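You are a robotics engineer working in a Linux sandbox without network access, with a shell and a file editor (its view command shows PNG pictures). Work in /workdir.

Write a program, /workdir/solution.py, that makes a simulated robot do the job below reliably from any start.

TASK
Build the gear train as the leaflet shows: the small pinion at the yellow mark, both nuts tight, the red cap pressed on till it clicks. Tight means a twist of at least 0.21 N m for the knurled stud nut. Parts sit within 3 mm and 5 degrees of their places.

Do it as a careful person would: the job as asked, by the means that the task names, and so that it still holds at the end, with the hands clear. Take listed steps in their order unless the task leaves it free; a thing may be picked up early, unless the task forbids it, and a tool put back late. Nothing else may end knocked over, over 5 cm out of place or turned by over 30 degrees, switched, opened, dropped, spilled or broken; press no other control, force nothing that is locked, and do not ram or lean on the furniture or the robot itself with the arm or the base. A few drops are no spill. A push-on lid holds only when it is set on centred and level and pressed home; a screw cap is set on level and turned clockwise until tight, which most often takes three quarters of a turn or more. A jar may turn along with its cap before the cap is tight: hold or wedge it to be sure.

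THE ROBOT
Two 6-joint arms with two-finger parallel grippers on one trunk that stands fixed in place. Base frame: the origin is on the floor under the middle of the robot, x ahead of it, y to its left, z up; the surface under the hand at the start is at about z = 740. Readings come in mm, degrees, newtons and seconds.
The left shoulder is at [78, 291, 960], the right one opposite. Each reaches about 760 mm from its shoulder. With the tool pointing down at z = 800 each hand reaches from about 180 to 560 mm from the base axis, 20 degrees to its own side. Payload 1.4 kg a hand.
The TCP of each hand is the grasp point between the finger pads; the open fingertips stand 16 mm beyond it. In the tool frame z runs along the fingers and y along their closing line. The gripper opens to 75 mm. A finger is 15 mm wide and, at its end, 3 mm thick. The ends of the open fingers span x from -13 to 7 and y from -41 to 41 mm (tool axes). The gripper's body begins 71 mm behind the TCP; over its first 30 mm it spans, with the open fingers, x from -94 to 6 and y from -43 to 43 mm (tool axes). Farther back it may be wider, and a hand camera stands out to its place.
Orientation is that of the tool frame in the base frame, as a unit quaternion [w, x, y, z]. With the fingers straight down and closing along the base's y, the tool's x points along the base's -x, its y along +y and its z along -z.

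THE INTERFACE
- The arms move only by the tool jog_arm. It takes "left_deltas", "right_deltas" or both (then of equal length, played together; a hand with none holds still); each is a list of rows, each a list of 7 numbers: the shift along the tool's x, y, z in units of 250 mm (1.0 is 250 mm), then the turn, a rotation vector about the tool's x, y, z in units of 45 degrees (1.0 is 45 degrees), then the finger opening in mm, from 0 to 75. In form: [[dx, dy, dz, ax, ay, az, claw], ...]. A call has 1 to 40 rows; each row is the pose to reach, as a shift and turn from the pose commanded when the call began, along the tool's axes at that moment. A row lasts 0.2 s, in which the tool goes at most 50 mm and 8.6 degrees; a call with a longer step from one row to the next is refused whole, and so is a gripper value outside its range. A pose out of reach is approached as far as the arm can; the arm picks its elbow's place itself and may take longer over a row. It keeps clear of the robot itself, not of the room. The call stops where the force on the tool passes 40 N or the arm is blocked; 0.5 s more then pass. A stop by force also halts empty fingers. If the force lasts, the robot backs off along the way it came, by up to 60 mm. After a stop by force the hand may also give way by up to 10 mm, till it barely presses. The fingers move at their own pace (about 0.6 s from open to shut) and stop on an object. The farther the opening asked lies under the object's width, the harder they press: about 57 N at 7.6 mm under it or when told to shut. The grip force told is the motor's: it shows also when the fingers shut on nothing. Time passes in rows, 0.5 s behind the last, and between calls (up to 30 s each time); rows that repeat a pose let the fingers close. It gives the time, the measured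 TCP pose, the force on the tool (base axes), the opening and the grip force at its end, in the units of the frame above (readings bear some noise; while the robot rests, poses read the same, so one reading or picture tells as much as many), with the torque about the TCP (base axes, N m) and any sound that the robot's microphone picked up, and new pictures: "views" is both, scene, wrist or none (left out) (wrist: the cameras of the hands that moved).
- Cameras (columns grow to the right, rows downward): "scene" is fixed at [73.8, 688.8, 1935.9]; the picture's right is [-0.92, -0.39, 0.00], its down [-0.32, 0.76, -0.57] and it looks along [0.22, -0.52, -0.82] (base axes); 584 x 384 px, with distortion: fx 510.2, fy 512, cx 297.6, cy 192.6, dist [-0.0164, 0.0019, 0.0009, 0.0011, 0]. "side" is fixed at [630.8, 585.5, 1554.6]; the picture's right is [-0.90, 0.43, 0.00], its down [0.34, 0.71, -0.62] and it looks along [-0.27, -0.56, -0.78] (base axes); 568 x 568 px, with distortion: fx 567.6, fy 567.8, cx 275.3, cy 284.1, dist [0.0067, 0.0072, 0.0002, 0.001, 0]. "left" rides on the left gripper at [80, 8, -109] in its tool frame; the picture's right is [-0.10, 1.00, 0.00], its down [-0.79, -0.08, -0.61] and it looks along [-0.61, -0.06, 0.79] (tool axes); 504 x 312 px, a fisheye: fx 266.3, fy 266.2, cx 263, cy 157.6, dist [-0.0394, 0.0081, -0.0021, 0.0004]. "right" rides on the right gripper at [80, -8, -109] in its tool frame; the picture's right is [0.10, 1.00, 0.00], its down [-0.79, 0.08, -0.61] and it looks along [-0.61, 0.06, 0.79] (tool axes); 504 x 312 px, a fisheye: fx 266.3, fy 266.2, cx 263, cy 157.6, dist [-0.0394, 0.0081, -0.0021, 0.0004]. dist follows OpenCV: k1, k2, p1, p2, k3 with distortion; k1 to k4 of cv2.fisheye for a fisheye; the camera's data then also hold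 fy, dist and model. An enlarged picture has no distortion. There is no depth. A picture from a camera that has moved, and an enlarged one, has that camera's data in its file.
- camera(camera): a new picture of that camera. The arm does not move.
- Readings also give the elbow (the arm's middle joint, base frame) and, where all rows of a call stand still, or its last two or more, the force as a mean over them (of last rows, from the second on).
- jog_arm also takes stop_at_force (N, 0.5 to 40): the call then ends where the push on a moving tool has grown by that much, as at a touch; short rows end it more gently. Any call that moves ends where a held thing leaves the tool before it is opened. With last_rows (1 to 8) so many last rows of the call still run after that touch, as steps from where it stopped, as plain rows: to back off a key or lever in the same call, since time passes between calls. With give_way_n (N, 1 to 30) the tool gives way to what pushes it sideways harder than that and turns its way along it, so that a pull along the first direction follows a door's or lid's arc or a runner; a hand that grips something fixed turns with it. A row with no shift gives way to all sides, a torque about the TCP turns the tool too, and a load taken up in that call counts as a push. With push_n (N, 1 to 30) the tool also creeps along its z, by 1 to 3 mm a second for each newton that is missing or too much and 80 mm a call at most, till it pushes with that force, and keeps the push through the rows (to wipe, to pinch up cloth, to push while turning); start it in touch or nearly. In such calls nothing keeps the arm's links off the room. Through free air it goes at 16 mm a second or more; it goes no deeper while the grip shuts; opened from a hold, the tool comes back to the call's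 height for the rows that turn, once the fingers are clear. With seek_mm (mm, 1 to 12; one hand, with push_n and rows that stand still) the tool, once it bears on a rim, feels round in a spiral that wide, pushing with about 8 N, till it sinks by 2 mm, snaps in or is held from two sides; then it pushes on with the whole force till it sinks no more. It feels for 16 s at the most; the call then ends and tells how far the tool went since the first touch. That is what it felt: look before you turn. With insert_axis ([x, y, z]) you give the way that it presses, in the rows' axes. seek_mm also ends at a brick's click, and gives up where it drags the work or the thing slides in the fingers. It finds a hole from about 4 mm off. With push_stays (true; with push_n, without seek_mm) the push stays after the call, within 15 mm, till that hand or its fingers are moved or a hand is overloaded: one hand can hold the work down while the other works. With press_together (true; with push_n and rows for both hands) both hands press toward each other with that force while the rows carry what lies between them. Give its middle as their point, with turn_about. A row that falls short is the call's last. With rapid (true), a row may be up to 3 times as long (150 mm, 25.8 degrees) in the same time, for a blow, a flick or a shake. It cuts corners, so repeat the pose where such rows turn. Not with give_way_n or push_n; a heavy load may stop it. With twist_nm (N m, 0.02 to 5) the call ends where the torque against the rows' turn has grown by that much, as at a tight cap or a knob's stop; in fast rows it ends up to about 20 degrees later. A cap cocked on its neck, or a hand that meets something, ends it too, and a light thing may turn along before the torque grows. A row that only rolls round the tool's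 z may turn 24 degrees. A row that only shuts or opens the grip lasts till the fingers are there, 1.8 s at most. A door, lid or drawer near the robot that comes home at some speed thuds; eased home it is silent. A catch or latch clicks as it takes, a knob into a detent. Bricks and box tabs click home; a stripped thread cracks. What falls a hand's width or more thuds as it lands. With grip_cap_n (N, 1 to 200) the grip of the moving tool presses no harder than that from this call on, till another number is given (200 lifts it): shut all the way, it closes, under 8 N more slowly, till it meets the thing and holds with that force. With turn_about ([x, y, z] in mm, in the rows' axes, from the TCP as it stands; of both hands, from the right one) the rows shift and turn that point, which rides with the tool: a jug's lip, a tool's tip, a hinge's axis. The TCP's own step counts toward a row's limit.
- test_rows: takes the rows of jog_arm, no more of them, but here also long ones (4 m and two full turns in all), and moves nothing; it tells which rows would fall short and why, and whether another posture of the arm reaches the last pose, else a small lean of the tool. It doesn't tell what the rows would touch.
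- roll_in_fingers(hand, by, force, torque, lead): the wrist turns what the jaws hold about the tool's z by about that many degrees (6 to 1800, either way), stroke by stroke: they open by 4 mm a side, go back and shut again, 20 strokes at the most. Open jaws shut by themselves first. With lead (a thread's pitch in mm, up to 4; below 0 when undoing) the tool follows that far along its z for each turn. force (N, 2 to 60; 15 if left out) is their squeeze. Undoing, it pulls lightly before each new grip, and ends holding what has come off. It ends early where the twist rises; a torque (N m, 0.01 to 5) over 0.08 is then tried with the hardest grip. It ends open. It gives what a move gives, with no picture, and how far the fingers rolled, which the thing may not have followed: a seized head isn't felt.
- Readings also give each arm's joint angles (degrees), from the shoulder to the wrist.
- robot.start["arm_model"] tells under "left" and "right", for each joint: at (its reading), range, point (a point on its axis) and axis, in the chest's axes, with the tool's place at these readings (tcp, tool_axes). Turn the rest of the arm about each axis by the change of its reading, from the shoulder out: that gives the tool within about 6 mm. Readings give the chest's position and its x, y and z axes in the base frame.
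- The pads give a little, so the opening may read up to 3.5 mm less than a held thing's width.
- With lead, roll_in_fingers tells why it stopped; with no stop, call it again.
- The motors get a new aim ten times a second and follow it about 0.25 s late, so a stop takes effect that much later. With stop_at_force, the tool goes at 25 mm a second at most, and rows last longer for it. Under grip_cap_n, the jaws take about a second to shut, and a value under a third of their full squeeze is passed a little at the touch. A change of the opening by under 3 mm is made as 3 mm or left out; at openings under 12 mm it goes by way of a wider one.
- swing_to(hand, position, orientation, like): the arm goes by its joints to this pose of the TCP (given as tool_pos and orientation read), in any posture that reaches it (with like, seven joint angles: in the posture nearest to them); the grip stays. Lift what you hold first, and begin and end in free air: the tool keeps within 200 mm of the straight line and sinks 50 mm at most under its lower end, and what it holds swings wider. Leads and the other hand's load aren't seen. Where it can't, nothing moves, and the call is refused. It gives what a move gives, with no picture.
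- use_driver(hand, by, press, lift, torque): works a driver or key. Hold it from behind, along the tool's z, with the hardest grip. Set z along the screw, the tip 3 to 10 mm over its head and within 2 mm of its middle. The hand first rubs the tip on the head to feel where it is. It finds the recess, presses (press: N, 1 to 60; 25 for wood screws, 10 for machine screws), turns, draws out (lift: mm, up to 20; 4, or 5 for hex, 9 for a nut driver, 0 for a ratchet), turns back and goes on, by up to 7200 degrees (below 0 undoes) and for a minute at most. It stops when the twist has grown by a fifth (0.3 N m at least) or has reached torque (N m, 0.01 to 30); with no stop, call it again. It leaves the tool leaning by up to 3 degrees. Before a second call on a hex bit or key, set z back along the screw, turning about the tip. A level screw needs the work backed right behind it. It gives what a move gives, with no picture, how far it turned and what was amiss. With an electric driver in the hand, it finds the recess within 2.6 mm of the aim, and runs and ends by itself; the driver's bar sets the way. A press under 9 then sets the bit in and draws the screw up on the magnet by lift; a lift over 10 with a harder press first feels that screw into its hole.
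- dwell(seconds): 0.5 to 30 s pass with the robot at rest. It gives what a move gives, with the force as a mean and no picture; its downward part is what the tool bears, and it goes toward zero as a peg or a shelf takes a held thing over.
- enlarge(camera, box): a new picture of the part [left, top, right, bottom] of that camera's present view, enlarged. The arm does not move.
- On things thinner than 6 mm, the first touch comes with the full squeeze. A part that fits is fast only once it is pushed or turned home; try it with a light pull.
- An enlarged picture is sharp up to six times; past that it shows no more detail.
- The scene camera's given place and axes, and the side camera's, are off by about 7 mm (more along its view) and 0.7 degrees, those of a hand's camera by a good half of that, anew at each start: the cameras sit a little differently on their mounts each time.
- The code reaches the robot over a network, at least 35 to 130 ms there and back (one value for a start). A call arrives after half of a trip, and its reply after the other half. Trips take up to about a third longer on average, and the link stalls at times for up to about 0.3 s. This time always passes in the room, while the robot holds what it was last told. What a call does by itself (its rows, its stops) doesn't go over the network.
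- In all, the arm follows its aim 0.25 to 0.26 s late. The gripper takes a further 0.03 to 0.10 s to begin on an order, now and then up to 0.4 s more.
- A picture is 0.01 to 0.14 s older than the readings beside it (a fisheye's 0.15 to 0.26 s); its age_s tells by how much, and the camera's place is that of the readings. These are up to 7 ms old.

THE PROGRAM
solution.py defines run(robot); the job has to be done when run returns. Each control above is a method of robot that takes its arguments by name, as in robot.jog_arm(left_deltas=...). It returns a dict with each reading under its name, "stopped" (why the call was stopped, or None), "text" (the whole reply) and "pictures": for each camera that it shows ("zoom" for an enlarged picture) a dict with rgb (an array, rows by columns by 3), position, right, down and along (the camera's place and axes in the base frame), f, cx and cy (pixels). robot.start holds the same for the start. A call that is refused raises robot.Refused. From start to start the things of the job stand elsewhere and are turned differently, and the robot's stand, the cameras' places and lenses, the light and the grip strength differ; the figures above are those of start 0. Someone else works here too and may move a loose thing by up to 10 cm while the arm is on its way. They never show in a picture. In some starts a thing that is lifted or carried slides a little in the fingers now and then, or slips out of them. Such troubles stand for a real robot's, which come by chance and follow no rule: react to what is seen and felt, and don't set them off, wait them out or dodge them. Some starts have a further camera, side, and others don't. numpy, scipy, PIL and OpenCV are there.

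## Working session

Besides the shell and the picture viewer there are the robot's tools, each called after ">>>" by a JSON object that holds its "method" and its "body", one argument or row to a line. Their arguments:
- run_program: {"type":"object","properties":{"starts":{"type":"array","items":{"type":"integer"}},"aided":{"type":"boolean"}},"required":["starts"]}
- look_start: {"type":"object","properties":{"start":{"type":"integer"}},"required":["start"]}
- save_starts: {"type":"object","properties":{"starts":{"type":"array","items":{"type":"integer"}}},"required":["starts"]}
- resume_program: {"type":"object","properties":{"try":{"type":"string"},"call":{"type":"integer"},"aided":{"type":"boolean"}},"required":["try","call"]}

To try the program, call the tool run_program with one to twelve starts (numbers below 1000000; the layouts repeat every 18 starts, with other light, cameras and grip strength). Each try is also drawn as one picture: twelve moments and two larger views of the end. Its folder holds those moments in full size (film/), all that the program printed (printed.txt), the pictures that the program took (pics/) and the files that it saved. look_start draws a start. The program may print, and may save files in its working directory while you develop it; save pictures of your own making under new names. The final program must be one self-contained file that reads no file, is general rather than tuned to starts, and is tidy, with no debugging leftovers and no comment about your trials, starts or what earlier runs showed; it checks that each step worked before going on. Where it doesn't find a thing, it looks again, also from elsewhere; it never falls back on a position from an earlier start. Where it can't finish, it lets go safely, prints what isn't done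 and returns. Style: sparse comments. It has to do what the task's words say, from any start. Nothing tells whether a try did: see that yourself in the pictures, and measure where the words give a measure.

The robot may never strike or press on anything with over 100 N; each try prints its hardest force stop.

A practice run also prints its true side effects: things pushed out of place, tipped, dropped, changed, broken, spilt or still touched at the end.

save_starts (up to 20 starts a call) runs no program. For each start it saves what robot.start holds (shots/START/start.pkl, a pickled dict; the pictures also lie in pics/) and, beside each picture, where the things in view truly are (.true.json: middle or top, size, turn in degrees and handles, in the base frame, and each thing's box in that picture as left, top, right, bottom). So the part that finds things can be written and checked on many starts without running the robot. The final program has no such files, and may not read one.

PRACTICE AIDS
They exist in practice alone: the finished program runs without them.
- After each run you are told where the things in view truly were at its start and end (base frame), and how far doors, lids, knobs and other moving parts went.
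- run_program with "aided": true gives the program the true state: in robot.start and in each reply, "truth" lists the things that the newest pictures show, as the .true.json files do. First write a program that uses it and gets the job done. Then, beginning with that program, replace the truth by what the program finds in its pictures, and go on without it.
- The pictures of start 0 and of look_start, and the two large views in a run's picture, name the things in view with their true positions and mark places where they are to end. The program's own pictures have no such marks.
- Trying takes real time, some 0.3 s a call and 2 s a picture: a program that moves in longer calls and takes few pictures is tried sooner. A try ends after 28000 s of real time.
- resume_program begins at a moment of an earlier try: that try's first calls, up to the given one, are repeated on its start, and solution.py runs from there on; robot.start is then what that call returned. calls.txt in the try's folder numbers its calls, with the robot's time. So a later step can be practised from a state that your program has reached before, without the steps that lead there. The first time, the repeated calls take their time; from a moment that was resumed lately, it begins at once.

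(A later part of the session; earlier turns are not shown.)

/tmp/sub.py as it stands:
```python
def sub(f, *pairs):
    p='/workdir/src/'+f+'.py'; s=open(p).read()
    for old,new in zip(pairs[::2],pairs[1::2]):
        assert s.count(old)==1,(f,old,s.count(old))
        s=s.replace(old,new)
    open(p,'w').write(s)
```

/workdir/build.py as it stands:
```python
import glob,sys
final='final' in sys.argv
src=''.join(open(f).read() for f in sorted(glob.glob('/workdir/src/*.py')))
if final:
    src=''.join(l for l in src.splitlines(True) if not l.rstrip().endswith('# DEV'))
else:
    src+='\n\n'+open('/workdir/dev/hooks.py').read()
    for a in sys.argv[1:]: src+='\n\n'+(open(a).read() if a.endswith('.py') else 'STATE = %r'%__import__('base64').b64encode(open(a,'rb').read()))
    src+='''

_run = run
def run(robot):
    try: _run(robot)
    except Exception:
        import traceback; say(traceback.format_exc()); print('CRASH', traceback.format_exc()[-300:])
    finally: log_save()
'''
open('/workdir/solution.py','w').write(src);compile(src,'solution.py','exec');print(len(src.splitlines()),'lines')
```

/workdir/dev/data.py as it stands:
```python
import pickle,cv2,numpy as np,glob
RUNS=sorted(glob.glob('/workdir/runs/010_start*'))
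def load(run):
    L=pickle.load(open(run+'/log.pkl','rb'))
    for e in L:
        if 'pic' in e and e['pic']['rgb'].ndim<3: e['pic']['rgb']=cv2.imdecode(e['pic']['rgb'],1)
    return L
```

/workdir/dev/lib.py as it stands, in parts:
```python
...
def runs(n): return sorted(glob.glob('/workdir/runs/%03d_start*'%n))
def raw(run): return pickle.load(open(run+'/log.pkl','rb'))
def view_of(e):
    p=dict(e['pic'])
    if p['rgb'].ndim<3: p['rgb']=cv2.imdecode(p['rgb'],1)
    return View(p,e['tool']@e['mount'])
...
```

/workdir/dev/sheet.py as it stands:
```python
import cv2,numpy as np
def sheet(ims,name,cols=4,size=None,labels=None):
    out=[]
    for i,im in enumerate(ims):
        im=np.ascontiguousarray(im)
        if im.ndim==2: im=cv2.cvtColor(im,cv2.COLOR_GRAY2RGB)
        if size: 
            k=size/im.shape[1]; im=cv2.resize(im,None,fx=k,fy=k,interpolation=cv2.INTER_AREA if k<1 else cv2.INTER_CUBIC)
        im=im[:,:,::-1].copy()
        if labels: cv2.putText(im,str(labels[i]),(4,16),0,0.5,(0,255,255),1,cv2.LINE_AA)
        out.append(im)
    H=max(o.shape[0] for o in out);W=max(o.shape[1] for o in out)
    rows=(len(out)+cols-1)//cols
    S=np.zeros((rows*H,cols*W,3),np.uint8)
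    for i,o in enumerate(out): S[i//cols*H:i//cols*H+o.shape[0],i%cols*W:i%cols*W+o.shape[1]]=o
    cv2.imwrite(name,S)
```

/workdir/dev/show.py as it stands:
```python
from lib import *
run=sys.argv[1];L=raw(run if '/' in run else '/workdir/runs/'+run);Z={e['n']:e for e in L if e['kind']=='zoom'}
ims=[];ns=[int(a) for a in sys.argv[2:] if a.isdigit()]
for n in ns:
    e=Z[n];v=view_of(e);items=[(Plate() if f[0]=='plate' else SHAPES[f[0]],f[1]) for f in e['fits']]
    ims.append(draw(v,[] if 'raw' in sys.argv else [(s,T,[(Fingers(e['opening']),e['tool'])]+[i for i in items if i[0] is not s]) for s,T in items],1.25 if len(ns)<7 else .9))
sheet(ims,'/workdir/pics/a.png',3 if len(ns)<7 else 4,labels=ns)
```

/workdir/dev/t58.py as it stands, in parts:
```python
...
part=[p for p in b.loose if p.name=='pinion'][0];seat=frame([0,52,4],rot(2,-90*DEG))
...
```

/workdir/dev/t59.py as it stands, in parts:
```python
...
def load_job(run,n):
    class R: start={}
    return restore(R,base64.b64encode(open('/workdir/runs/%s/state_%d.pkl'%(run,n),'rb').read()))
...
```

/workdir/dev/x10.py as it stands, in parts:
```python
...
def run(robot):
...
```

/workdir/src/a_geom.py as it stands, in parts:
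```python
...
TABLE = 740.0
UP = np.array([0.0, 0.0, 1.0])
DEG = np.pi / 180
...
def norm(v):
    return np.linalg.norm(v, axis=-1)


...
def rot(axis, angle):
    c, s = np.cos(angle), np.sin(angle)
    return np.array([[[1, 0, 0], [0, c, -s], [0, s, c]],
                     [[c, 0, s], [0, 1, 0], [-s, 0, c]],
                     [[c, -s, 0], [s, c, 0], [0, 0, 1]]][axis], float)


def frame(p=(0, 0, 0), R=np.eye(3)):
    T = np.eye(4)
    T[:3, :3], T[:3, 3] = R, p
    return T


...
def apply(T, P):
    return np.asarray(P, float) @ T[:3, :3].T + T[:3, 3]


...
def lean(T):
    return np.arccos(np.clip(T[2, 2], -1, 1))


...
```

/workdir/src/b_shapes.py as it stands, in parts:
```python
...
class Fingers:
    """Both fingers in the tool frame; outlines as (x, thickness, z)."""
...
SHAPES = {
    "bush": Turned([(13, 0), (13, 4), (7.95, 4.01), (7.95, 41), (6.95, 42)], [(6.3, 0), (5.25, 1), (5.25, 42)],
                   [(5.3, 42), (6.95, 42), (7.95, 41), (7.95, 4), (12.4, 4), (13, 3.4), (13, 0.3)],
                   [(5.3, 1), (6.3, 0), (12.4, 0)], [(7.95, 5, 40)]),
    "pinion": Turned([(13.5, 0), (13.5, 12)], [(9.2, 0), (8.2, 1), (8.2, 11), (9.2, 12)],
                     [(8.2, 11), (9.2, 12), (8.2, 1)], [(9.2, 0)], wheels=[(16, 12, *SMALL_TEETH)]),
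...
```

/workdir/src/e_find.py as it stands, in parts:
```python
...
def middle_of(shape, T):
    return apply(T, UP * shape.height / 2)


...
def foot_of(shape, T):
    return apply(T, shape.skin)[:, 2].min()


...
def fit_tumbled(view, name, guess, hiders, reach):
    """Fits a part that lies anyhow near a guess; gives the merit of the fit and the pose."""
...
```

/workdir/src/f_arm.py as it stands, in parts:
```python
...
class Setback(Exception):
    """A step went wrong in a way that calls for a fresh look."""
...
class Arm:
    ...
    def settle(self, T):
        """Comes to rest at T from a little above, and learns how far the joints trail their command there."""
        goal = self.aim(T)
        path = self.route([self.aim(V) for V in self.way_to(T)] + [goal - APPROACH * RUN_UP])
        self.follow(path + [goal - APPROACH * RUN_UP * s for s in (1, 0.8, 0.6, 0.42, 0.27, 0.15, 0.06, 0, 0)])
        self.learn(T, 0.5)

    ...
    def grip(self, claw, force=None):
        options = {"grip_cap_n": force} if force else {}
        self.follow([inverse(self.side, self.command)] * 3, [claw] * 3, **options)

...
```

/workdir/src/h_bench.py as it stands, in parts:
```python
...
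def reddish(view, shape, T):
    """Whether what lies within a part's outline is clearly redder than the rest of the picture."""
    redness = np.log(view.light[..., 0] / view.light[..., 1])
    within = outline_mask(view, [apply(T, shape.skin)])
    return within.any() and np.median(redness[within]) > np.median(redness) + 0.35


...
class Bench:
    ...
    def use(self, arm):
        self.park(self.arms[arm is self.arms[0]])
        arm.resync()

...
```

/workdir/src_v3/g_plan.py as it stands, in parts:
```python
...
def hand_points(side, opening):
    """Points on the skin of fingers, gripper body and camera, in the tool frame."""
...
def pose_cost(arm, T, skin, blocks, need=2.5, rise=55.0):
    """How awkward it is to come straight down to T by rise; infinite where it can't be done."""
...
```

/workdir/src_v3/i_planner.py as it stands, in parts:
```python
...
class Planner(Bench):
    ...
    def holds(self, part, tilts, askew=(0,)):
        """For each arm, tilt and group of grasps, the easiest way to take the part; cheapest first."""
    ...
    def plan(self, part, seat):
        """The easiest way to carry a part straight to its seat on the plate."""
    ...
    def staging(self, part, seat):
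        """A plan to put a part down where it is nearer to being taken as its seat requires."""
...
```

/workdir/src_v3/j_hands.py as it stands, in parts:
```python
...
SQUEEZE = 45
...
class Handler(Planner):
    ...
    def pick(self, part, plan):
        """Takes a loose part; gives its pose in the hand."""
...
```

```bash
cd /workdir && grep -n "DROPPED short" -A75 runs/035_start11/trace.txt | cut -c1-200; grep survey runs/035_start11/trace.txt | cut -c1-500
```

```text
188:  766 c310 p114 DROPPED short spacer [  0.44  44.72 -22.  ]
189-  766 c310 p114 checkpoint 310
190-  766 c310 p114 SETBACK dropped
191-  777 c315 p116   examine short spacer 0.42 [600.88 432.05 753.66] 46.96
192-  777 c316 p117   examine short spacer 0.65 [608.45 239.77 752.35] 90.03
193-  777 c317 p118   examine short spacer 0.33 [462.81 123.86 752.36] 89.98
194-  777 c318 p119   examine short spacer 0.28 [608.75 -42.   746.13] 46.75
195-  777 c319 p120   examine short spacer 0.43 [510.48 -90.51 829.37] 33.12
196-  777 c320 p121   examine short spacer 0.48 [595.39 -32.2  760.93] 54.35
197-  777 c321 p122   examine short spacer 0.67 [577.51 682.39 752.28] 15.94
198-  795 c324 p123   examine short spacer 0.62 [598.82 717.88 752.41] 89.89
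199-  802 c326 p124   examine short spacer 0.87 [609.78 253.18 746.61] 0.00
200-  802 c326 p124 FOUND n10 l0/0 e235
201-  802 c326 p124 PLAN short spacer 7.23 left 47 [-10.03  56.63  74.08  19.58 -22.74 -37.19] [-41.02  60.63  60.39  22.48   8.34  11.49]
202-  807 c328 p125 loose short spacer 0.17 0.84 [0.26 0.59 0.14] 0.24 [-0.94 -0.17  0.33]
203-  813 c330 p125 at grasp [-0.7   0.79 -1.02] [0.8 0.5 0.5]
204-  814 c331 p125 gripped 23.40 41.80 [ 0.42  0.9  -0.35]
205-  823 c334 p126 held short spacer 0.14 0.86 [-2.02 -0.02 -5.84] [-0.02 -1.65  0.01] 23.40
206-  823 c335 p127 plate 0.78 617 [-0.43 -0.41 -0.3 ] [-0.13 -0.19 -0.2 ]
207-  823 c335 p127 off [ 0.13 -1.78  4.19] [ 0.72 -1.22] 0.19 miss [1.23 0.06 1.51] [ 0.21  0.77 -0.06  0.21  0.19  0.4 ]
208-  826 c337 p128 held short spacer 0.14 0.86 [ 3.68 -0.12 -4.71] [-0.1   0.74  0.07] 23.40
209-  826 c338 p129 plate 0.79 596 [-0.36 -0.08 -0.39] [ 0.05  0.07 -0.1 ]
210-  826 c338 p129 off [ 1.79 -3.13  6.05] [0.16 0.22] -0.08 miss [-3.56 -0.03 -2.06] [0.22 0.89 0.03 0.29 0.13 0.34]
211-  830 c340 p130 held short spacer 0.15 0.95 [ 2.3   0.26 -3.04] [-0.23  0.59  0.16] 23.40
212-  830 c341 p131 plate 0.77 559 [-0.39 -0.06  0.21] [-0.02  0.06  0.13]
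213-  830 c341 p131 off [ 1.56 -2.67  1.89] [0.18 0.55] -0.05 miss [-0.82 -0.3  -0.52] [ 0.26  1.03 -0.19  0.49  0.19  0.39]
214-  833 c343 p132 held short spacer 0.15 0.91 [ 0.42  0.03 -0.43] [-0.07  0.2   0.05] 23.40
215-  833 c344 p133 plate 0.82 545 [0.12 0.14 0.34] [ 0.05 -0.04  0.03]
216-  833 c344 p133 off [ 2.22 -2.76 -6.  ] [-0.8   0.95] 0.29 miss [ 5.6  -0.13  3.28] [ 0.26  0.7  -0.02  0.14  0.33  0.5 ]
217-  836 c346 p134 held short spacer 0.15 0.93 [ 0.12  0.04 -0.16] [-0.01  0.01  0.01] 23.40
218-  836 c347 p135 plate 0.81 558 [ 0.19  0.03 -0.08] [0.06 0.03 0.03]
219-  836 c347 p135 off [-0.03 -1.14  0.08] [-0.06  0.08] -0.04 miss [ 0.5   0.81 -0.19] [ 0.22  0.64  0.11 -0.02  0.32  0.45]
220-  836 c347 p135    at [-0.03 -1.14 67.18] [-0.06  0.08] [-0.9  1.1 -0.3]
221-  839 c348 p135    at [ 0.06 -0.31 29.95] [-0.43  0.15] [-1.3  0.2 -0.4]
222-  842 c349 p135    at [ 0.15  0.25 10.56] [-0.3  -0.13] [-2.   0.9  6.9]
223-  842 c349 p135 WRIGGLE -6
224-  851 c351 p135    at [ 1.09  1.29 10.92] [-0.73 -0.3 ] [-1.2  1.   7.8]
225-  856 c354 p136 held short spacer 0.15 0.92 [-0.13 -0.04  0.17] [ 0.02 -0.09 -0.01] 23.40
226-  856 c355 p137 plate 0.81 542 [-0.69 -0.44 -0.41] [-0.01 -0.17 -0.08]
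227-  856 c355 p137 off [ 0.89 -2.38 -4.97] [-0.49  0.62] -0.05 miss [ 5.28 -0.4   2.86] [ 0.24  0.55 -0.17 -0.03  0.41  0.33]
228-  860 c357 p138 held short spacer 0.15 0.93 [-0.03 -0.01  0.02] [ 0.02 -0.03 -0.01] 23.40
229-  860 c358 p139 plate 0.84 542 [-0.06 -0.12  0.33] [-0.02  0.08  0.04]
230-  860 c358 p139 off [ 0.36 -0.45 -1.37] [-0.14 -0.11] 0.02 miss [0.98 0.01 0.57] [ 0.21  0.55 -0.28  0.04  0.33  0.38]
231-  860 c358 p139    at [ 0.36 -0.45 65.73] [-0.14 -0.11] [ 1.3 -1.6 -0.4]
232-  863 c359 p139    at [-2.63  1.2  48.81] [ 0.38 -0.66] [-0.2  1.1  8.1]
233-  863 c359 p139 WRIGGLE 29.00
234-  872 c361 p139    at [ 0.65 -0.16 20.96] [-0.78  0.01] [ 3.  -2.4 -1.1]
235-  875 c362 p139    at [ 0.34  0.35 10.74] [-0.4  -0.34] [-2.4  1.5  8.1]
236-  875 c362 p139 WRIGGLE -6
237-  884 c364 p139    at [ 0.88  1.47 10.86] [-0.68 -0.47] [-0.7  0.4  6.3]
238-  890 c367 p140 held short spacer 0.15 0.94 [-0.04 -0.    0.02] [ 0.08  0.53 -0.06] 23.40
239-  890 c368 p141 plate 0.83 543 [-0.76 -0.29 -0.53] [-0.03 -0.11 -0.06]
240-  890 c368 p141 off [ 0.04 -1.76 -3.02] [-0.69  0.76] 0.04 miss [3.47 0.04 1.92] [ 0.2   0.55 -0.61  0.17  0.37  0.33]
241-  893 c370 p142 held short spacer 0.16 0.90 [-0.05 -0.01  0.04] [-0.   -0.07  0.  ] 23.40
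242-  893 c371 p143 plate 0.79 567 [ 0.28 -0.18  0.54] [ 0.02 -0.04  0.07]
243-  893 c371 p143 off [-1.09  0.86  2.15] [ 0.45 -0.31] -0.09 miss [-2.78  0.51 -1.34] [ 0.21  0.64 -0.57  0.28  0.42  0.29]
244-  896 c373 p144 held short spacer 0.16 0.92 [ 0.13  0.02 -0.16] [-0.02  0.08  0.01] 23.40
245-  896 c374 p145 plate 0.80 567 [-0.38  0.06 -0.44] [-0.02 -0.03 -0.03]
246-  896 c374 p145 off [-1.42 -0.19  4.54] [ 0.34 -0.16] 0.36 miss [-2.7   0.91 -3.12] [ 0.2   0.94 -0.78  0.44  0.53  0.4 ]
247-  900 c376 p146 held short spacer 0.15 0.88 [ 0.09  0.   -0.1 ] [-0.03 -0.    0.02] 23.40
248-  900 c377 p147 plate 0.80 565 [-0.1  -0.24 -0.02] [-0.    0.16 -0.13]
249-  900 c377 p147 off [-0.66  1.17  3.77] [ 0.38 -0.33] -0.01 miss [-3.44 -0.27 -2.14] [ 0.2   0.99 -0.52  0.32  0.44  0.39]
250-  903 c379 p148 held short spacer 0.15 0.90 [-0.19 -0.02  0.24] [ 0.01 -0.07 -0.01] 23.40
251-  903 c380 p149 plate 0.81 571 [ 0.37  0.26 -0.19] [ 0.01 -0.05  0.08]
252-  903 c380 p149 off [-0.7   1.06  1.54] [ 0.25 -0.07] -0.10 miss [-1.6   0.4  -0.62] [ 0.22  0.95 -0.32  0.26  0.52  0.34]
253-  903 c380 p149    at [-0.7   1.06 68.64] [ 0.25 -0.07] [ 0.3 -0.1  1.1]
254-  906 c381 p149    at [-0.15 -0.24 29.68] [-0.22  0.04] [-0.6 -0.2  0. ]
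255-  908 c382 p149    at [ 0.17  0.73 10.94] [-0.31  0.13] [-3.1  2.3  7.1]
256-  908 c382 p149 WRIGGLE -6
257-  918 c384 p149    at [ 0.85  1.54 10.84] [-0.74 -0.73] [-3.8  2.8  8.1]
258-  923 c387 p150 held short spacer 0.16 0.92 [-0.04 -0.01  0.06] [-0.02  0.02  0.01] 23.40
259-  923 c388 p151 plate 0.85 540 [-0.51 -0.71  0.14] [-0.13 -0.09  0.06]
260-  923 c388 p151 off [ 1.1  -2.51 -8.57] [-0.95  0.72] 0.07 miss [ 6.78 -0.16  5.44] [ 0.18  0.54 -0.28  0.12  0.47  0.4 ]
261-  926 c390 p152 held short spacer 0.16 0.91 [ 0.18  0.03 -0.25] [-0. -0.  0.] 23.40
262-  926 c391 p153 plate 0.79 565 [-0.22  0.23 -0.58] [ 0.02 -0.09 -0.12]
263-  926 c391 p153 off [-1.2   0.3   5.01] [ 0.33 -0.11] 0.10 miss [-3.08  0.46 -3.13] [ 0.2   0.71 -0.19  0.03  0.56  0.35]
  139 c51 p24 survey 12 tie bar 621,-188 0.26; double gear 389,-122 0.26; brass gear 459,-401 0.23; bush 395,376 0.28; short spacer 481,337 0.27; bush 362,66 0.26; nut 622,103 0.26; long spacer 601,247 0.25; pinion 472,156 0.25; nut 562,109 0.24; cap 467,-320 0.22; bush 375,301 0.20;
```

```bash
cd /workdir && sed -n 87,176p runs/035_start3/trace.txt | cut -c1-260; cat dev/t59.py
```

```text
  391 c154 p59 DROPPED bush [ 31.54 -45.61 -22.  ]
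  391 c154 p59 checkpoint 154
  391 c154 p59 SETBACK dropped
  395 c158 p61 plate 0.83 909 [ 1.02  0.37 -0.4 ] [ 0.1  -0.06  0.13]
  395 c158 p61 SEATED bush 0.04 0.12 [-0.2  -0.11 16.19] [-0.06  0.68] -0.00 [0.03 0.16 0.07]
  406 c162 p63 plate 0.82 702 [-1.24 -0.17  0.63] [-0.04 -0.07 -0.02]
  406 c162 p63 SEATED bush 0.05 0.09 [ 0.64 -0.8  14.12] [ 1.12 -1.97] 0.02 [-0.01  0.18  0.1 ]
  422 c167 p65   examine bush 0.48 [ 217.49 -139.55  751.07] 97.02
  422 c168 p66   examine bush 0.66 [216.2  -24.91 758.79] 134.81
  422 c169 p67   examine bush 0.58 [ 218.2  -119.05  750.76] 97.01
  422 c170 p68   examine bush 0.65 [ 215.36 -113.87  759.85] 25.91
  422 c171 p69   examine bush 0.31 [ 270.77 -127.42  772.72] 96.99
  422 c172 p70   examine bush 0.26 [ 290.37 -130.42  777.02] 161.36
  422 c173 p71   examine bush 0.55 [ 363.53 -213.92  772.69] 88.87
  438 c175 p72   examine bush 0.73 [222.97 -43.72 750.84] 97.00
  445 c177 p73   examine bush 0.48 [212.94 -38.36 750.68] 97.03
  451 c179 p74   examine bush 0.76 [ 221.64 -131.1   750.73] 97.01
  458 c181 p75   examine bush 0.51 [ 212.69 -124.59  750.62] 97.02
  464 c184 p77   examine bush 0.54 [ 258.69 -138.83  772.77] 97.00
  464 c185 p78   examine bush 0.51 [224.78 105.62 750.81] 97.05
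  473 c187 p79   examine bush 0.42 [ 244.88 -138.05  772.27] 89.32
  473 c188 p80   examine bush 0.41 [245.91 -47.09 772.97] 96.97
  481 c189 p80   reply right None ["right hand out of reach, approached as far as the arm can: row 13 (row 13: the arm would meet the robot's body; short by 4.0 mm and 1.0 degrees)"]
  481 c189 p80 SETBACK a pose was out of reach
  485 c193 p82 plate 0.82 910 [ 0.71  0.62 -0.18] [0.15 0.03 0.12]
  485 c193 p82 SEATED bush 0.04 0.10 [-0.14 -0.03 16.63] [-0.24 -0.27] -0.00 [0.03 0.15 0.06]
  496 c197 p84 plate 0.83 629 [-1.17 -0.08  0.25] [-0.05 -0.02  0.14]
  496 c197 p84 SEATED bush 0.05 0.10 [ 0.74 -0.78 13.16] [ 0.73 -2.32] 0.01 [0.01 0.18 0.11]
  512 c202 p86   examine bush 0.50 [ 211.2  -148.38  767.87] 25.45
  512 c203 p87   examine bush 0.53 [212.02 -60.06 768.62] 153.44
  512 c204 p88   examine bush 0.55 [ 215.43 -110.98  757.12] 26.53
  512 c205 p89   examine bush 0.38 [ 287.25 -128.31  783.08] 180.00
  512 c206 p90   examine bush 0.62 [212.44 -76.25 768.6 ] 24.85
  512 c207 p91   examine bush 0.26 [ 276.68 -134.26  776.62] 60.93
  512 c208 p92   examine bush 0.61 [ 363.3  -216.18  772.84] 96.99
  528 c210 p93   examine bush 0.52 [211.73 -60.31 750.88] 96.98
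  534 c212 p94   examine bush 0.71 [ 354.37 -198.38  772.78] 96.96
  542 c214 p95   examine bush 0.45 [ 350.28 -202.5   771.92] 118.93
  551 c217 p97   examine bush 0.55 [220.53  92.66 754.19] 65.57
  551 c218 p98   examine bush 0.39 [245.19 -99.95 759.54] 70.45
  559 c220 p99   examine bush 0.47 [ 245.29 -130.88  750.96] 96.93
  559 c221 p100   examine bush 0.44 [246.   -53.23 765.36] 87.94
  566 c223 p101   examine bush 0.56 [ 274.11 -192.87  772.79] 97.00
  566 c224 p102   examine bush 0.40 [212.83  63.35 750.9 ] 96.92
  571 c225 p102   reply right None ["right hand out of reach, approached as far as the arm can: row 8 (row 8: the arm would meet the robot's body; short by 10.0 mm and 4.0 degrees)"]
  571 c225 p102 SETBACK a pose was out of reach
  576 c229 p104 plate 0.84 910 [ 0.99  0.35 -0.27] [ 0.12 -0.02  0.1 ]
  576 c229 p104 SEATED bush 0.04 0.11 [-0.51 -0.15 17.33] [-0.29 -1.  ] -0.00 [0.05 0.16 0.06]
  586 c233 p106 plate 0.81 653 [-1.4   0.01  0.56] [-0.07 -0.07  0.03]
  586 c233 p106 SEATED bush 0.05 0.07 [ 0.54 -0.62 13.95] [ 0.88 -1.64] 0.01 [0.   0.19 0.12]
  603 c238 p108   examine bush 0.47 [ 213.87 -147.15  761.15] 26.75
  603 c239 p109   examine bush 0.58 [212.52 -54.74 768.46] 154.86
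  603 c240 p110   examine bush 0.48 [ 213.42 -118.2   763.9 ] 26.31
  603 c241 p111   examine bush 0.44 [ 248.74 -124.93  751.15] 96.99
  603 c242 p112   examine bush 0.32 [ 286.25 -134.28  783.12] 179.97
  603 c243 p113   examine bush 0.47 [ 363.72 -181.74  772.85] 97.01
  603 c244 p114   examine bush 0.67 [ 359.83 -103.06  777.03] 108.08
  617 c246 p115   examine bush 0.61 [ 342.57 -107.59  813.66] 92.29
  624 c248 p116   examine bush 0.40 [344.8  -94.63 772.78] 97.01
  633 c250 p117   examine bush 0.57 [212.87 -41.59 750.95] 97.00
  638 c253 p119   examine bush 0.38 [ 267.97 -122.45  772.82] 96.99
  646 c255 p120   examine bush 0.41 [ 245.22 -133.1   750.84] 96.96
  646 c256 p121   examine bush 0.58 [214.67  92.98 751.11] 97.05
  646 c257 p122   examine bush 0.45 [246.39 -70.12 750.91] 96.98
  653 c259 p123   examine bush 0.43 [ 245.34 -173.54  771.24] 90.17
  653 c260 p124   examine bush 0.36 [180.29  17.49 750.68] 97.04
  653 c261 p125   examine bush 0.51 [256.52  64.27 750.94] 96.92
  664 c263 p126   examine bush 0.56 [213.76 104.47 750.99] 96.97
  675 c267 p128   examine bush 0.52 [ 358.55 -206.63  772.82] 97.00
  682 c269 p129   examine bush 0.44 [249.41 -49.09 750.8 ] 96.99
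  682 c270 p130   examine bush 0.46 [ 317.31 -131.12  794.62] 89.93
  682 c271 p131   examine bush 0.38 [ 316.14 -131.28  794.62] 89.37
  682 c272 p132   examine bush 0.36 [ 360.59 -210.03  776.28] 123.22
  682 c273 p133   examine bush 0.39 [245.97 -77.03 750.73] 97.02
  682 c274 p134   examine bush 0.90 [ 340.06 -177.37  794.53] 93.00
  698 c276 p135   examine bush 0.51 [ 352.41 -194.39  772.86] 96.98
  703 c279 p137   examine bush 0.55 [215.87  64.56 750.69] 97.02
  703 c280 p138   examine bush 0.57 [218.52 176.34 750.79] 97.00
  703 c281 p139   examine bush 0.41 [178.42  32.65 750.64] 96.99
  711 c283 p140   examine bush 0.60 [ 212.04 -210.06  750.79] 97.03
  711 c284 p141   examine bush 0.48 [223.41 -74.92 750.81] 97.04
  711 c285 p142   examine bush 0.46 [245.49 -90.82 750.76] 97.10
  711 c286 p143   examine bush 0.47 [ 245.3  -116.46  750.82] 97.12
  720 c288 p144   examine bush 0.40 [ 221.54 -202.66  750.81] 97.05
  732 c292 p146   examine bush 1.10 [ 351.1  -329.3   750.76] 97.21
  738 c294 p147   examine bush 1.11 [ 349.15 -329.64  751.08] 97.20
  738 c294 p147 FOUND n41 l97/97 e2
  738 c294 p147 STAGE bush 5.38 right 38 [ 413.97 -358.99  781.9 ] 97.20 12.20
  747 c296 p148 tumbled bush 1.14 [ 0.82 -1.78  0.24] 97.11
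  753 c298 p148 at grasp [1.19 1.69 0.73] [-0.6 -0.5  1.9]
from lib import *
import base64
exec(open('/workdir/dev/hooks.py').read().split('def restore')[1].split('def log_start')[0].join(['def restore','']));LAST={}
def load_job(run,n):
    class R: start={}
    return restore(R,base64.b64encode(open('/workdir/runs/%s/state_%d.pkl'%(run,n),'rb').read()))
if __name__=='__main__':
    run=sys.argv[1];b,m=load_job(run,int(sys.argv[2]));part=m['part'];part.lost=True
    Z={e['n']:e for e in raw('/workdir/runs/'+run) if e['kind']=='zoom'};ims=[];ns=[int(a) for a in sys.argv[3:]]
    for n in ns:
        e=Z[n];v=view_of(e);spot=v.on_level(v.size/2,Plate.level+15);t0=time.time()
        if not b.over_plate(spot,5): spot=v.on_level(v.size/2,TABLE+10)
        merit,T=b.examine(FakeArm(e,[e]),part,spot)
        print(n,'%.2f'%merit,apply(inv(b.plate),middle_of(part.shape,T)),T[:3,2],'%.1fs'%(time.time()-t0))
        ims.append(draw(v,[(part.shape,T,[(Fingers(e['opening']),e['tool'])]+b.around(part,spot))],1.25))
    sheet(ims,'/workdir/pics/a.png',3,labels=ns)
```

```bash
cd /workdir/dev && cat > t61.py <<'E'
from lib import *
from multiprocessing import Pool
def job(run):
    out=[]
    try: L=raw(run)
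    except Exception: return out
    for e in L:
        if e['kind']!='zoom': continue
        for name,T,m in e['fits']:
            if 'spacer' in name and m.get('what')=='lost' and m['merit']>0.75:
                v=view_of(e);h=[(Fingers(e['opening']),e['tool'])]
                twin='long spacer' if name[0]=='s' else 'short spacer'
                dh=SHAPES[name].height-SHAPES[twin].height
                r=[fit_tumbled(v,twin,T@frame(UP*d),h,10)[0] for d in (0,dh)]
                tr=[t for t in e['truth'] or [] if 'spacer' in t['name']]
                out.append((run[-14:],e['n'],name,round(m['merit'],2),round(fit_tumbled(v,name,T,h,4)[0],2),np.round(r,2),round(lean(T)/DEG),middle_of(SHAPES[name],T).round(),[(t['name'][:4],np.round(t['centre'])) for t in tr]))
    return out
with Pool(4) as p:
    for o in p.imap(job,[r for n in range(18,36) for r in runs(n)]):
        for l in o: print(*l)
E
nproc; timeout 550 python t61.py
```

```text
2
ns/024_start13 27 short spacer 1.2 1.19 [0.97 0.99] 0 [404. -70. 746.] [('shor', array([409., -66., 746.])), ('long', array([435., 375., 752.]))]
ns/024_start13 28 short spacer 1.24 1.23 [0.78 1.07] 0 [404. -70. 746.] [('shor', array([409., -66., 746.])), ('long', array([435., 375., 752.]))]
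ns/024_start13 31 long spacer 1.18 1.17 [0.82 0.77] 90 [364. 365. 752.] [('shor', array([409., -66., 746.])), ('long', array([366., 369., 753.]))]
ns/024_start13 32 long spacer 1.19 1.19 [0.36 0.79] 90 [364. 364. 753.] [('shor', array([409., -66., 746.])), ('long', array([366., 369., 753.]))]
ns/024_start13 35 long spacer 1.23 1.23 [1.11 1.07] 0 [419. 391. 752.] [('shor', array([409., -66., 746.])), ('long', array([420., 395., 752.]))]
ns/024_start13 36 long spacer 1.23 1.24 [1.1  1.11] 0 [419. 391. 753.] [('shor', array([409., -66., 746.])), ('long', array([420., 395., 752.]))]
uns/024_start5 44 short spacer 1.22 1.22 [1.03 1.04] 0 [414. 397. 747.] [('shor', array([412., 402., 746.])), ('long', array([449., 116., 752.]))]
uns/024_start5 45 short spacer 1.22 1.22 [0.93 1.11] 0 [414. 396. 747.] [('shor', array([412., 402., 746.])), ('long', array([449., 116., 752.]))]
uns/024_start5 48 long spacer 1.16 1.18 [0.97 0.96] 90 [431.  -1. 752.] [('shor', array([412., 402., 746.])), ('long', array([438.,   6., 753.]))]
uns/024_start5 49 long spacer 1.13 1.17 [0.37 0.94] 90 [430.  -0. 752.] [('shor', array([412., 402., 746.])), ('long', array([438.,   6., 753.]))]
uns/024_start5 52 long spacer 1.28 1.29 [1.14 1.16] 0 [389. 150. 752.] [('shor', array([412., 402., 746.])), ('long', array([394., 156., 752.]))]
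uns/024_start5 53 long spacer 1.29 1.3 [1.16 1.16] 0 [390. 150. 752.] [('shor', array([412., 402., 746.])), ('long', array([394., 156., 752.]))]
s/028_start186 53 short spacer 1.2 1.22 [0.84 0.84] 0 [472. 146. 746.] []
s/028_start186 54 short spacer 1.2 1.19 [0.87 0.95] 0 [472. 146. 746.] []
uns/033_start0 110 short spacer 1.14 1.11 [0.81 0.82] 0 [430.  50. 769.] [('shor', array([431.,  47., 768.])), ('long', array([269., 290., 752.]))]
uns/033_start0 111 short spacer 1.16 1.17 [0.85 0.84] 0 [430.  50. 768.] [('shor', array([431.,  47., 768.])), ('long', array([269., 290., 752.]))]
uns/033_start0 154 long spacer 0.78 0.88 [0.76 0.62] 97 [374.  78. 765.] [('shor', array([ 405., -102.,  772.])), ('long', array([377.,  84., 753.]))]
uns/033_start0 161 long spacer 1.13 1.15 [0.59 0.75] 90 [375.  86. 752.] [('shor', array([ 405., -102.,  772.])), ('long', array([377.,  84., 753.]))]
uns/033_start0 164 long spacer 1.26 1.25 [1.16 1.17] 0 [305.  26. 753.] [('shor', array([ 405., -102.,  772.])), ('long', array([307.,  24., 752.]))]
uns/033_start0 165 long spacer 1.28 1.28 [1.14 1.16] 0 [304.  26. 753.] [('shor', array([ 405., -102.,  772.])), ('long', array([307.,  24., 752.]))]
ns/033_start16 97 short spacer 1.18 1.19 [0.85 0.85] 0 [535. -62. 746.] [('shor', array([541., -52., 746.])), ('long', array([543.,  39., 752.]))]
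ns/033_start16 98 short spacer 1.18 1.19 [0.83 0.84] 0 [535. -61. 746.] [('shor', array([541., -52., 746.])), ('long', array([543.,  39., 752.]))]
ns/033_start16 119 long spacer 1.19 1.19 [1.04 1.04] 0 [532.  35. 753.] [('shor', array([ 455., -102.,  772.])), ('long', array([536.,  44., 752.]))]
ns/033_start16 120 long spacer 1.24 1.24 [1.1  1.09] 0 [532.  36. 752.] [('shor', array([ 455., -102.,  772.])), ('long', array([536.,  44., 752.]))]
uns/033_start7 97 short spacer 1.19 1.19 [0.85 0.86] 0 [420.  49. 768.] [('shor', array([428.,  49., 768.])), ('long', array([263., 102., 752.]))]
uns/033_start7 98 short spacer 1.2 1.2 [0.88 0.88] 0 [419.  50. 768.] [('shor', array([428.,  49., 768.])), ('long', array([263., 102., 752.]))]
uns/033_start7 175 long spacer 1.2 1.2 [0.77 0.75] 0 [319.  56. 752.] [('shor', array([ 405., -102.,  772.])), ('long', array([328.,  55., 752.]))]
uns/033_start7 176 long spacer 1.27 1.26 [1.12 1.12] 0 [320.  54. 752.] [('shor', array([ 405., -102.,  772.])), ('long', array([328.,  55., 752.]))]
ns/035_start11 124 short spacer 0.87 0.96 [1.14 1.14] 0 [610. 253. 747.] [('shor', array([500.,  47., 768.])), ('long', array([608., 244., 752.]))]
ns/035_start11 193 short spacer 0.93 0.94 [1.24 0.91] 15 [365. -21. 756.] [('shor', array([500.,  47., 768.])), ('long', array([365., -22., 752.]))]
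ns/035_start11 194 short spacer 0.92 0.9 [1.24 0.91] 15 [365. -21. 756.] [('shor', array([500.,  47., 768.])), ('long', array([365., -22., 752.]))]
ns/035_start11 195 short spacer 0.9 0.95 [1.23 0.91] 15 [365. -21. 757.] [('shor', array([500.,  47., 768.])), ('long', array([365., -22., 752.]))]
ns/035_start13 95 short spacer 1.18 1.2 [0.84 0.91] 0 [445. 161. 746.] [('shor', array([448., 166., 746.])), ('long', array([435., 375., 752.]))]
ns/035_start13 96 short spacer 1.24 1.24 [0.99 1.  ] 0 [445. 161. 746.] [('shor', array([448., 166., 746.])), ('long', array([435., 375., 752.]))]
ns/035_start13 149 long spacer 1.17 1.17 [0.93 0.91] 0 [390. 271. 753.] [('shor', array([355.,  48., 772.])), ('long', array([392., 275., 752.]))]
ns/035_start13 150 long spacer 1.27 1.27 [1.16 1.17] 0 [389. 270. 753.] [('shor', array([355.,  48., 772.])), ('long', array([392., 275., 752.]))]
ns/035_start28 110 short spacer 1.19 1.19 [0.88 0.88] 0 [442. -27. 768.] [('shor', array([448., -24., 768.])), ('long', array([283., 216., 752.]))]
ns/035_start28 111 short spacer 1.17 1.17 [0.87 0.91] 0 [442. -26. 768.] [('shor', array([448., -24., 768.])), ('long', array([283., 216., 752.]))]
ns/035_start28 132 long spacer 1.2 1.21 [1. 1.] 0 [329. 100. 752.] [('shor', array([ 405., -152.,  772.])), ('long', array([339., 102., 752.]))]
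ns/035_start28 133 long spacer 1.27 1.27 [1.18 1.18] 0 [327.  99. 753.] [('shor', array([ 405., -152.,  772.])), ('long', array([339., 102., 752.]))]
```

```bash
cd /workdir/dev && python show.py 035_start3 64 76 96 118 127 65 66 71 134 145 108 114 raw
```

```text
(no output)
```

View /workdir/pics/a.png

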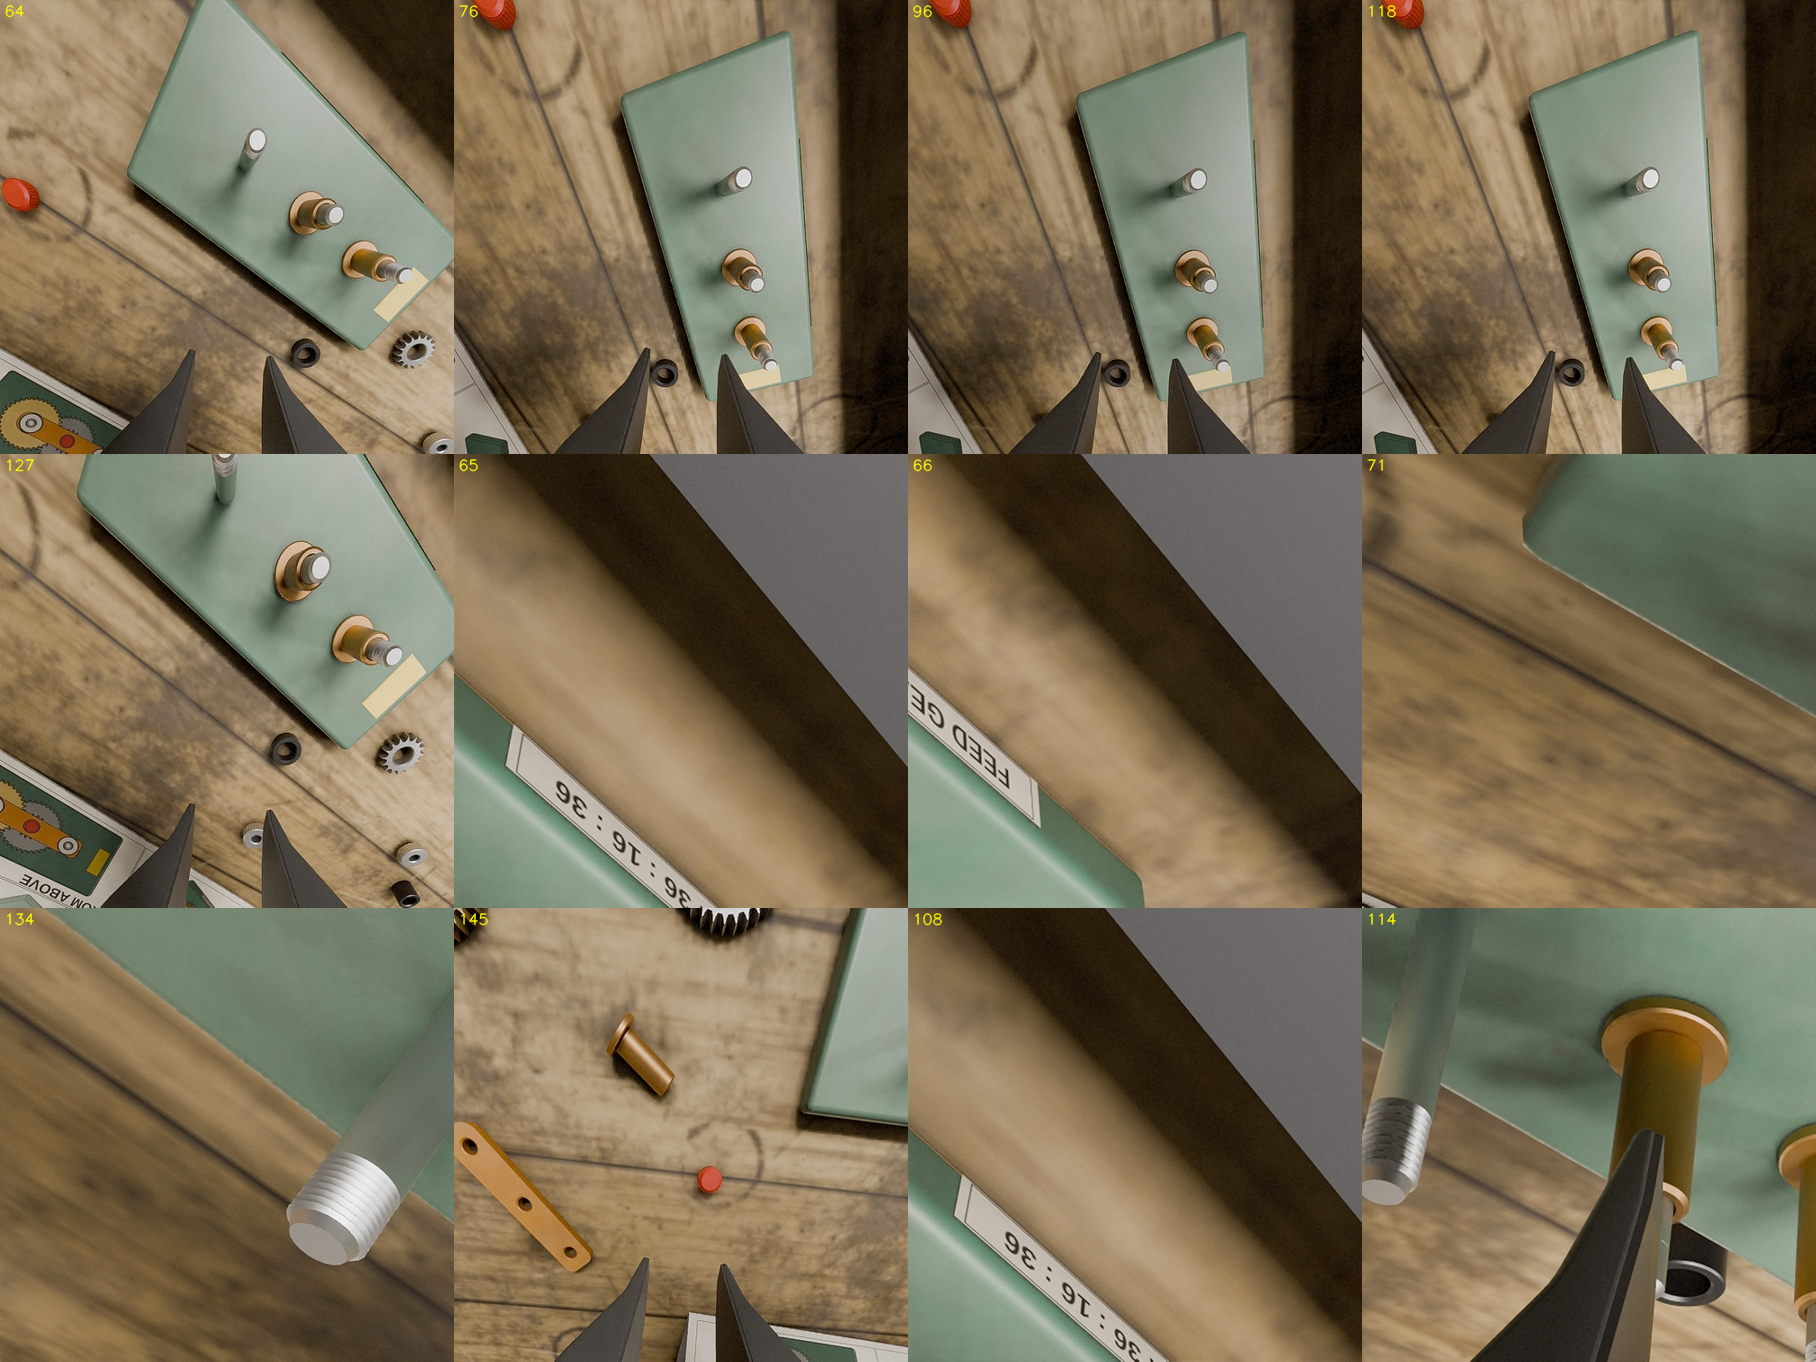

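```bash
cd /workdir && cp -r src src_v4 && cat dev/sub.py && cd dev && cat > e1.py <<'E'
from sub import sub
sub('i_planner',
'''                cost = pose_cost(arm, T, hand_points(arm.side, gap), blocks, 2.5 if spare > 9 else 1, rise)
                if cost < np.inf:
''','''                skin = hand_points(arm.side, gap)
                cost = pose_cost(arm, T, skin, blocks, 2.5 if spare > 9 else 1, rise)
                if cost < np.inf and apply(T, skin)[:, 2].min() > min(foot, TABLE):
''')
sub('j_hands',
'''        part.lost = True
        arm.grip(0, SQUEEZE if part.name != "cap" else 25)
''','''        part.lost = True
        if norm((arm.pose - T)[:3, 3]) > 9:
            raise Setback(f"the hand does not get down round the {part.name}")
        arm.grip(0, SQUEEZE if part.name != "cap" else 25)
''')
sub('h_bench',
'''        if T is not None:
            self.use(arm)
            arm.settle(T)
        return T is not None
''','''        if T is None:
            return False
        self.use(arm)
        try:
            arm.settle(T)
        except Setback:
            if arm.reply["stopped"]:
                raise
            return False
        return True
''',
'''        return merit * (part.name != "cap" or reddish(view, shape, T)), T
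''','''        return merit * (merit < 0.75 or not mistaken(view, part.name, T, hiders, merit)), T
''',
'''def refine(view''','''def mistaken(view, name, T, hiders, merit):
    """Whether a fit of this merit shows something else: the other spacer, or what is not red enough for the cap."""
    twin = {"short spacer": "long spacer", "long spacer": "short spacer"}.get(name)
    if twin:
        shifts = (0, SHAPES[name].height - SHAPES[twin].height)
        return any(fit_tumbled(view, twin, T @ frame(UP * d), hiders, 10)[0] > merit + 0.03 for d in shifts)
    return name == "cap" and not reddish(view, SHAPES[name], T)


def refine(view''',
'''merit * (merit < 0.75 or not mistaken(''','''merit * (merit < 0.58 or not mistaken(''')
E
python e1.py && cd .. && git diff --no-index --stat src_v4 src | cat; cat dev/x8.py; cat dev/t58.py
```

```text
def sub(f, *pairs):
    p='/workdir/src/'+f+'.py'; s=open(p).read()
    for old,new in zip(pairs[::2],pairs[1::2]):
        assert s.count(old)==1,(f,old,s.count(old))
        s=s.replace(old,new)
    open(p,'w').write(s)
def run(robot):
    b, m = restore(robot, STATE); arm, seat, held, plate, part = m['arm'], m['seat'], m['held'], m['plate'], m['part']
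    S = plate @ seat; arm.holding = 28
    b.screw_down(arm, S, held, THREAD)
    b.let_go(arm)
    b.see_seated(arm, part, plate, seat)
    print('rise', part.rise)
from t24 import *
b=bench(16)
print(b.plate[:3,3],[(p.name,p.place[:2]) for p in b.loose])
for name,stud,z in STEPS[:3]:
    b.loose.remove([p for p in b.loose if p.name==name][0]);b.fitted.append(Part(name,frame([0,52*stud,z],rot(2,-90*DEG))))
part=[p for p in b.loose if p.name=='pinion'][0];seat=frame([0,52,4],rot(2,-90*DEG))
for h in (69,69+180,60,80):
  part.pose=resting(part.shape,rot(2,h*DEG)@rot(1,90*DEG),np.array([463,23,Plate.level]))
  H=b.holds(part,(-35,-27,-15,0,15,27,35,43))
  print(h,[(p.arm.name,round(p.cost,1),p.gap,round(np.arctan2(-p.pick[2,0],-p.pick[2,2])/DEG)) for p in H])
  print('  staging',b.staging(part,seat).cost)bash: git: command not found
```

```bash
cd /workdir/dev && cat > t62.py <<'E'
from t59 import *
run='035_start3';b,m=load_job(run,337);part=m['part']
Z={e['n']:e for e in raw('/workdir/runs/'+run) if e['kind']=='zoom'}
seat=frame([0,52,4],rot(2,-90*DEG))
for n in (191,201):
    part.pose=Z[n]['fits'][0][1];part.lost=False
    H=b.holds(part,range(-20,55,5))
    print(n,foot_of(part.shape,part.pose),[(p.arm.name,round(p.cost,1),p.gap,round(p.pick[2,1],2),round(apply(p.pick,hand_points(1,p.gap))[:,2].min())) for p in H])
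    p=b.plan(part,seat);print(' plan',p.cost,p.arm and p.arm.name, p.pick)
    p=b.staging(part,seat);print(' stage',p.cost)
E
python t62.py; python t59.py 035_start11 310 124 193 194
```

```text
191 739.0737733082249 [('left', np.float64(4.3), 57, np.float64(-0.01), 749), ('left', np.float64(5.0), 57, np.float64(-0.01), 749), ('left', np.float64(5.7), 57, np.float64(-0.01), 749), ('right', np.float64(5.8), 57, np.float64(0.01), 755), ('right', np.float64(6.2), 57, np.float64(0.01), 754), ('left', np.float64(6.3), 57, np.float64(-0.01), 750), ('right', np.float64(6.6), 57, np.float64(0.01), 755), ('left', np.float64(6.7), 57, np.float64(-0.48), 740), ('left', np.float64(7.0), 57, np.float64(-0.01), 751), ('right', np.float64(7.5), 57, np.float64(0.01), 755), ('left', np.float64(7.7), 57, np.float64(-0.01), 752), ('left', np.float64(7.8), 57, np.float64(-0.48), 739), ('left', np.float64(8.7), 49, np.float64(-0.48), 739), ('left', np.float64(9.0), 57, np.float64(-0.48), 739), ('left', np.float64(9.4), 49, np.float64(-0.48), 740), ('left', np.float64(10.3), 49, np.float64(-0.48), 741), ('left', np.float64(10.4), 57, np.float64(-0.48), 739), ('left', np.float64(12.3), 44, np.float64(-0.48), 740), ('left', np.float64(14.7), 44, np.float64(-0.26), 744), ('right', np.float64(15.4), 44, np.float64(-0.26), 747)]
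 plan 7.347415563896011 left [[  0.     1.    -0.01 327.26]
 [  0.66  -0.01  -0.75  38.12]
 [ -0.75  -0.01  -0.66 764.66]
 [  0.     0.     0.     1.  ]]
 stage 10.468446778860464
201 738.9856214416106 [('left', np.float64(4.5), 57, np.float64(0.0), 749), ('left', np.float64(5.0), 57, np.float64(0.0), 749), ('left', np.float64(5.6), 57, np.float64(0.0), 749), ('right', np.float64(5.7), 57, np.float64(-0.0), 755), ('left', np.float64(6.2), 57, np.float64(0.0), 750), ('right', np.float64(6.5), 57, np.float64(-0.0), 755), ('right', np.float64(6.6), 57, np.float64(-0.49), 739), ('left', np.float64(6.6), 57, np.float64(-0.49), 739), ('left', np.float64(6.9), 57, np.float64(0.0), 751), ('right', np.float64(7.5), 57, np.float64(-0.0), 755), ('left', np.float64(7.6), 57, np.float64(0.0), 752), ('left', np.float64(7.7), 57, np.float64(-0.49), 739), ('left', np.float64(8.6), 49, np.float64(-0.49), 739), ('left', np.float64(9.0), 57, np.float64(-0.49), 739), ('left', np.float64(9.4), 49, np.float64(-0.49), 740), ('left', np.float64(10.3), 49, np.float64(-0.49), 741), ('left', np.float64(12.2), 44, np.float64(-0.49), 739), ('left', np.float64(14.6), 44, np.float64(-0.27), 743), ('left', np.float64(14.9), 49, np.float64(-0.49), 741), ('right', np.float64(15.5), 44, np.float64(-0.27), 747)]
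 plan 7.469205263847158 left [[  0.01   1.    -0.01 330.91]
 [  0.66  -0.01  -0.75  38.39]
 [ -0.75   0.    -0.66 764.57]
 [  0.     0.     0.     1.  ]]
 stage 10.590236478811711
124 0.00 [107.87 302.59 -15.39] [ 0. -0.  1.] 0.9s
193 0.00 [-137.42   29.09   -6.15] [-0.23 -0.11  0.97] 0.9s
194 0.00 [-137.48   29.03   -5.39] [-0.23 -0.11  0.97] 0.8s
```

```bash
cd /workdir && python build.py dev/x10.py
```

```text
2204 lines
```

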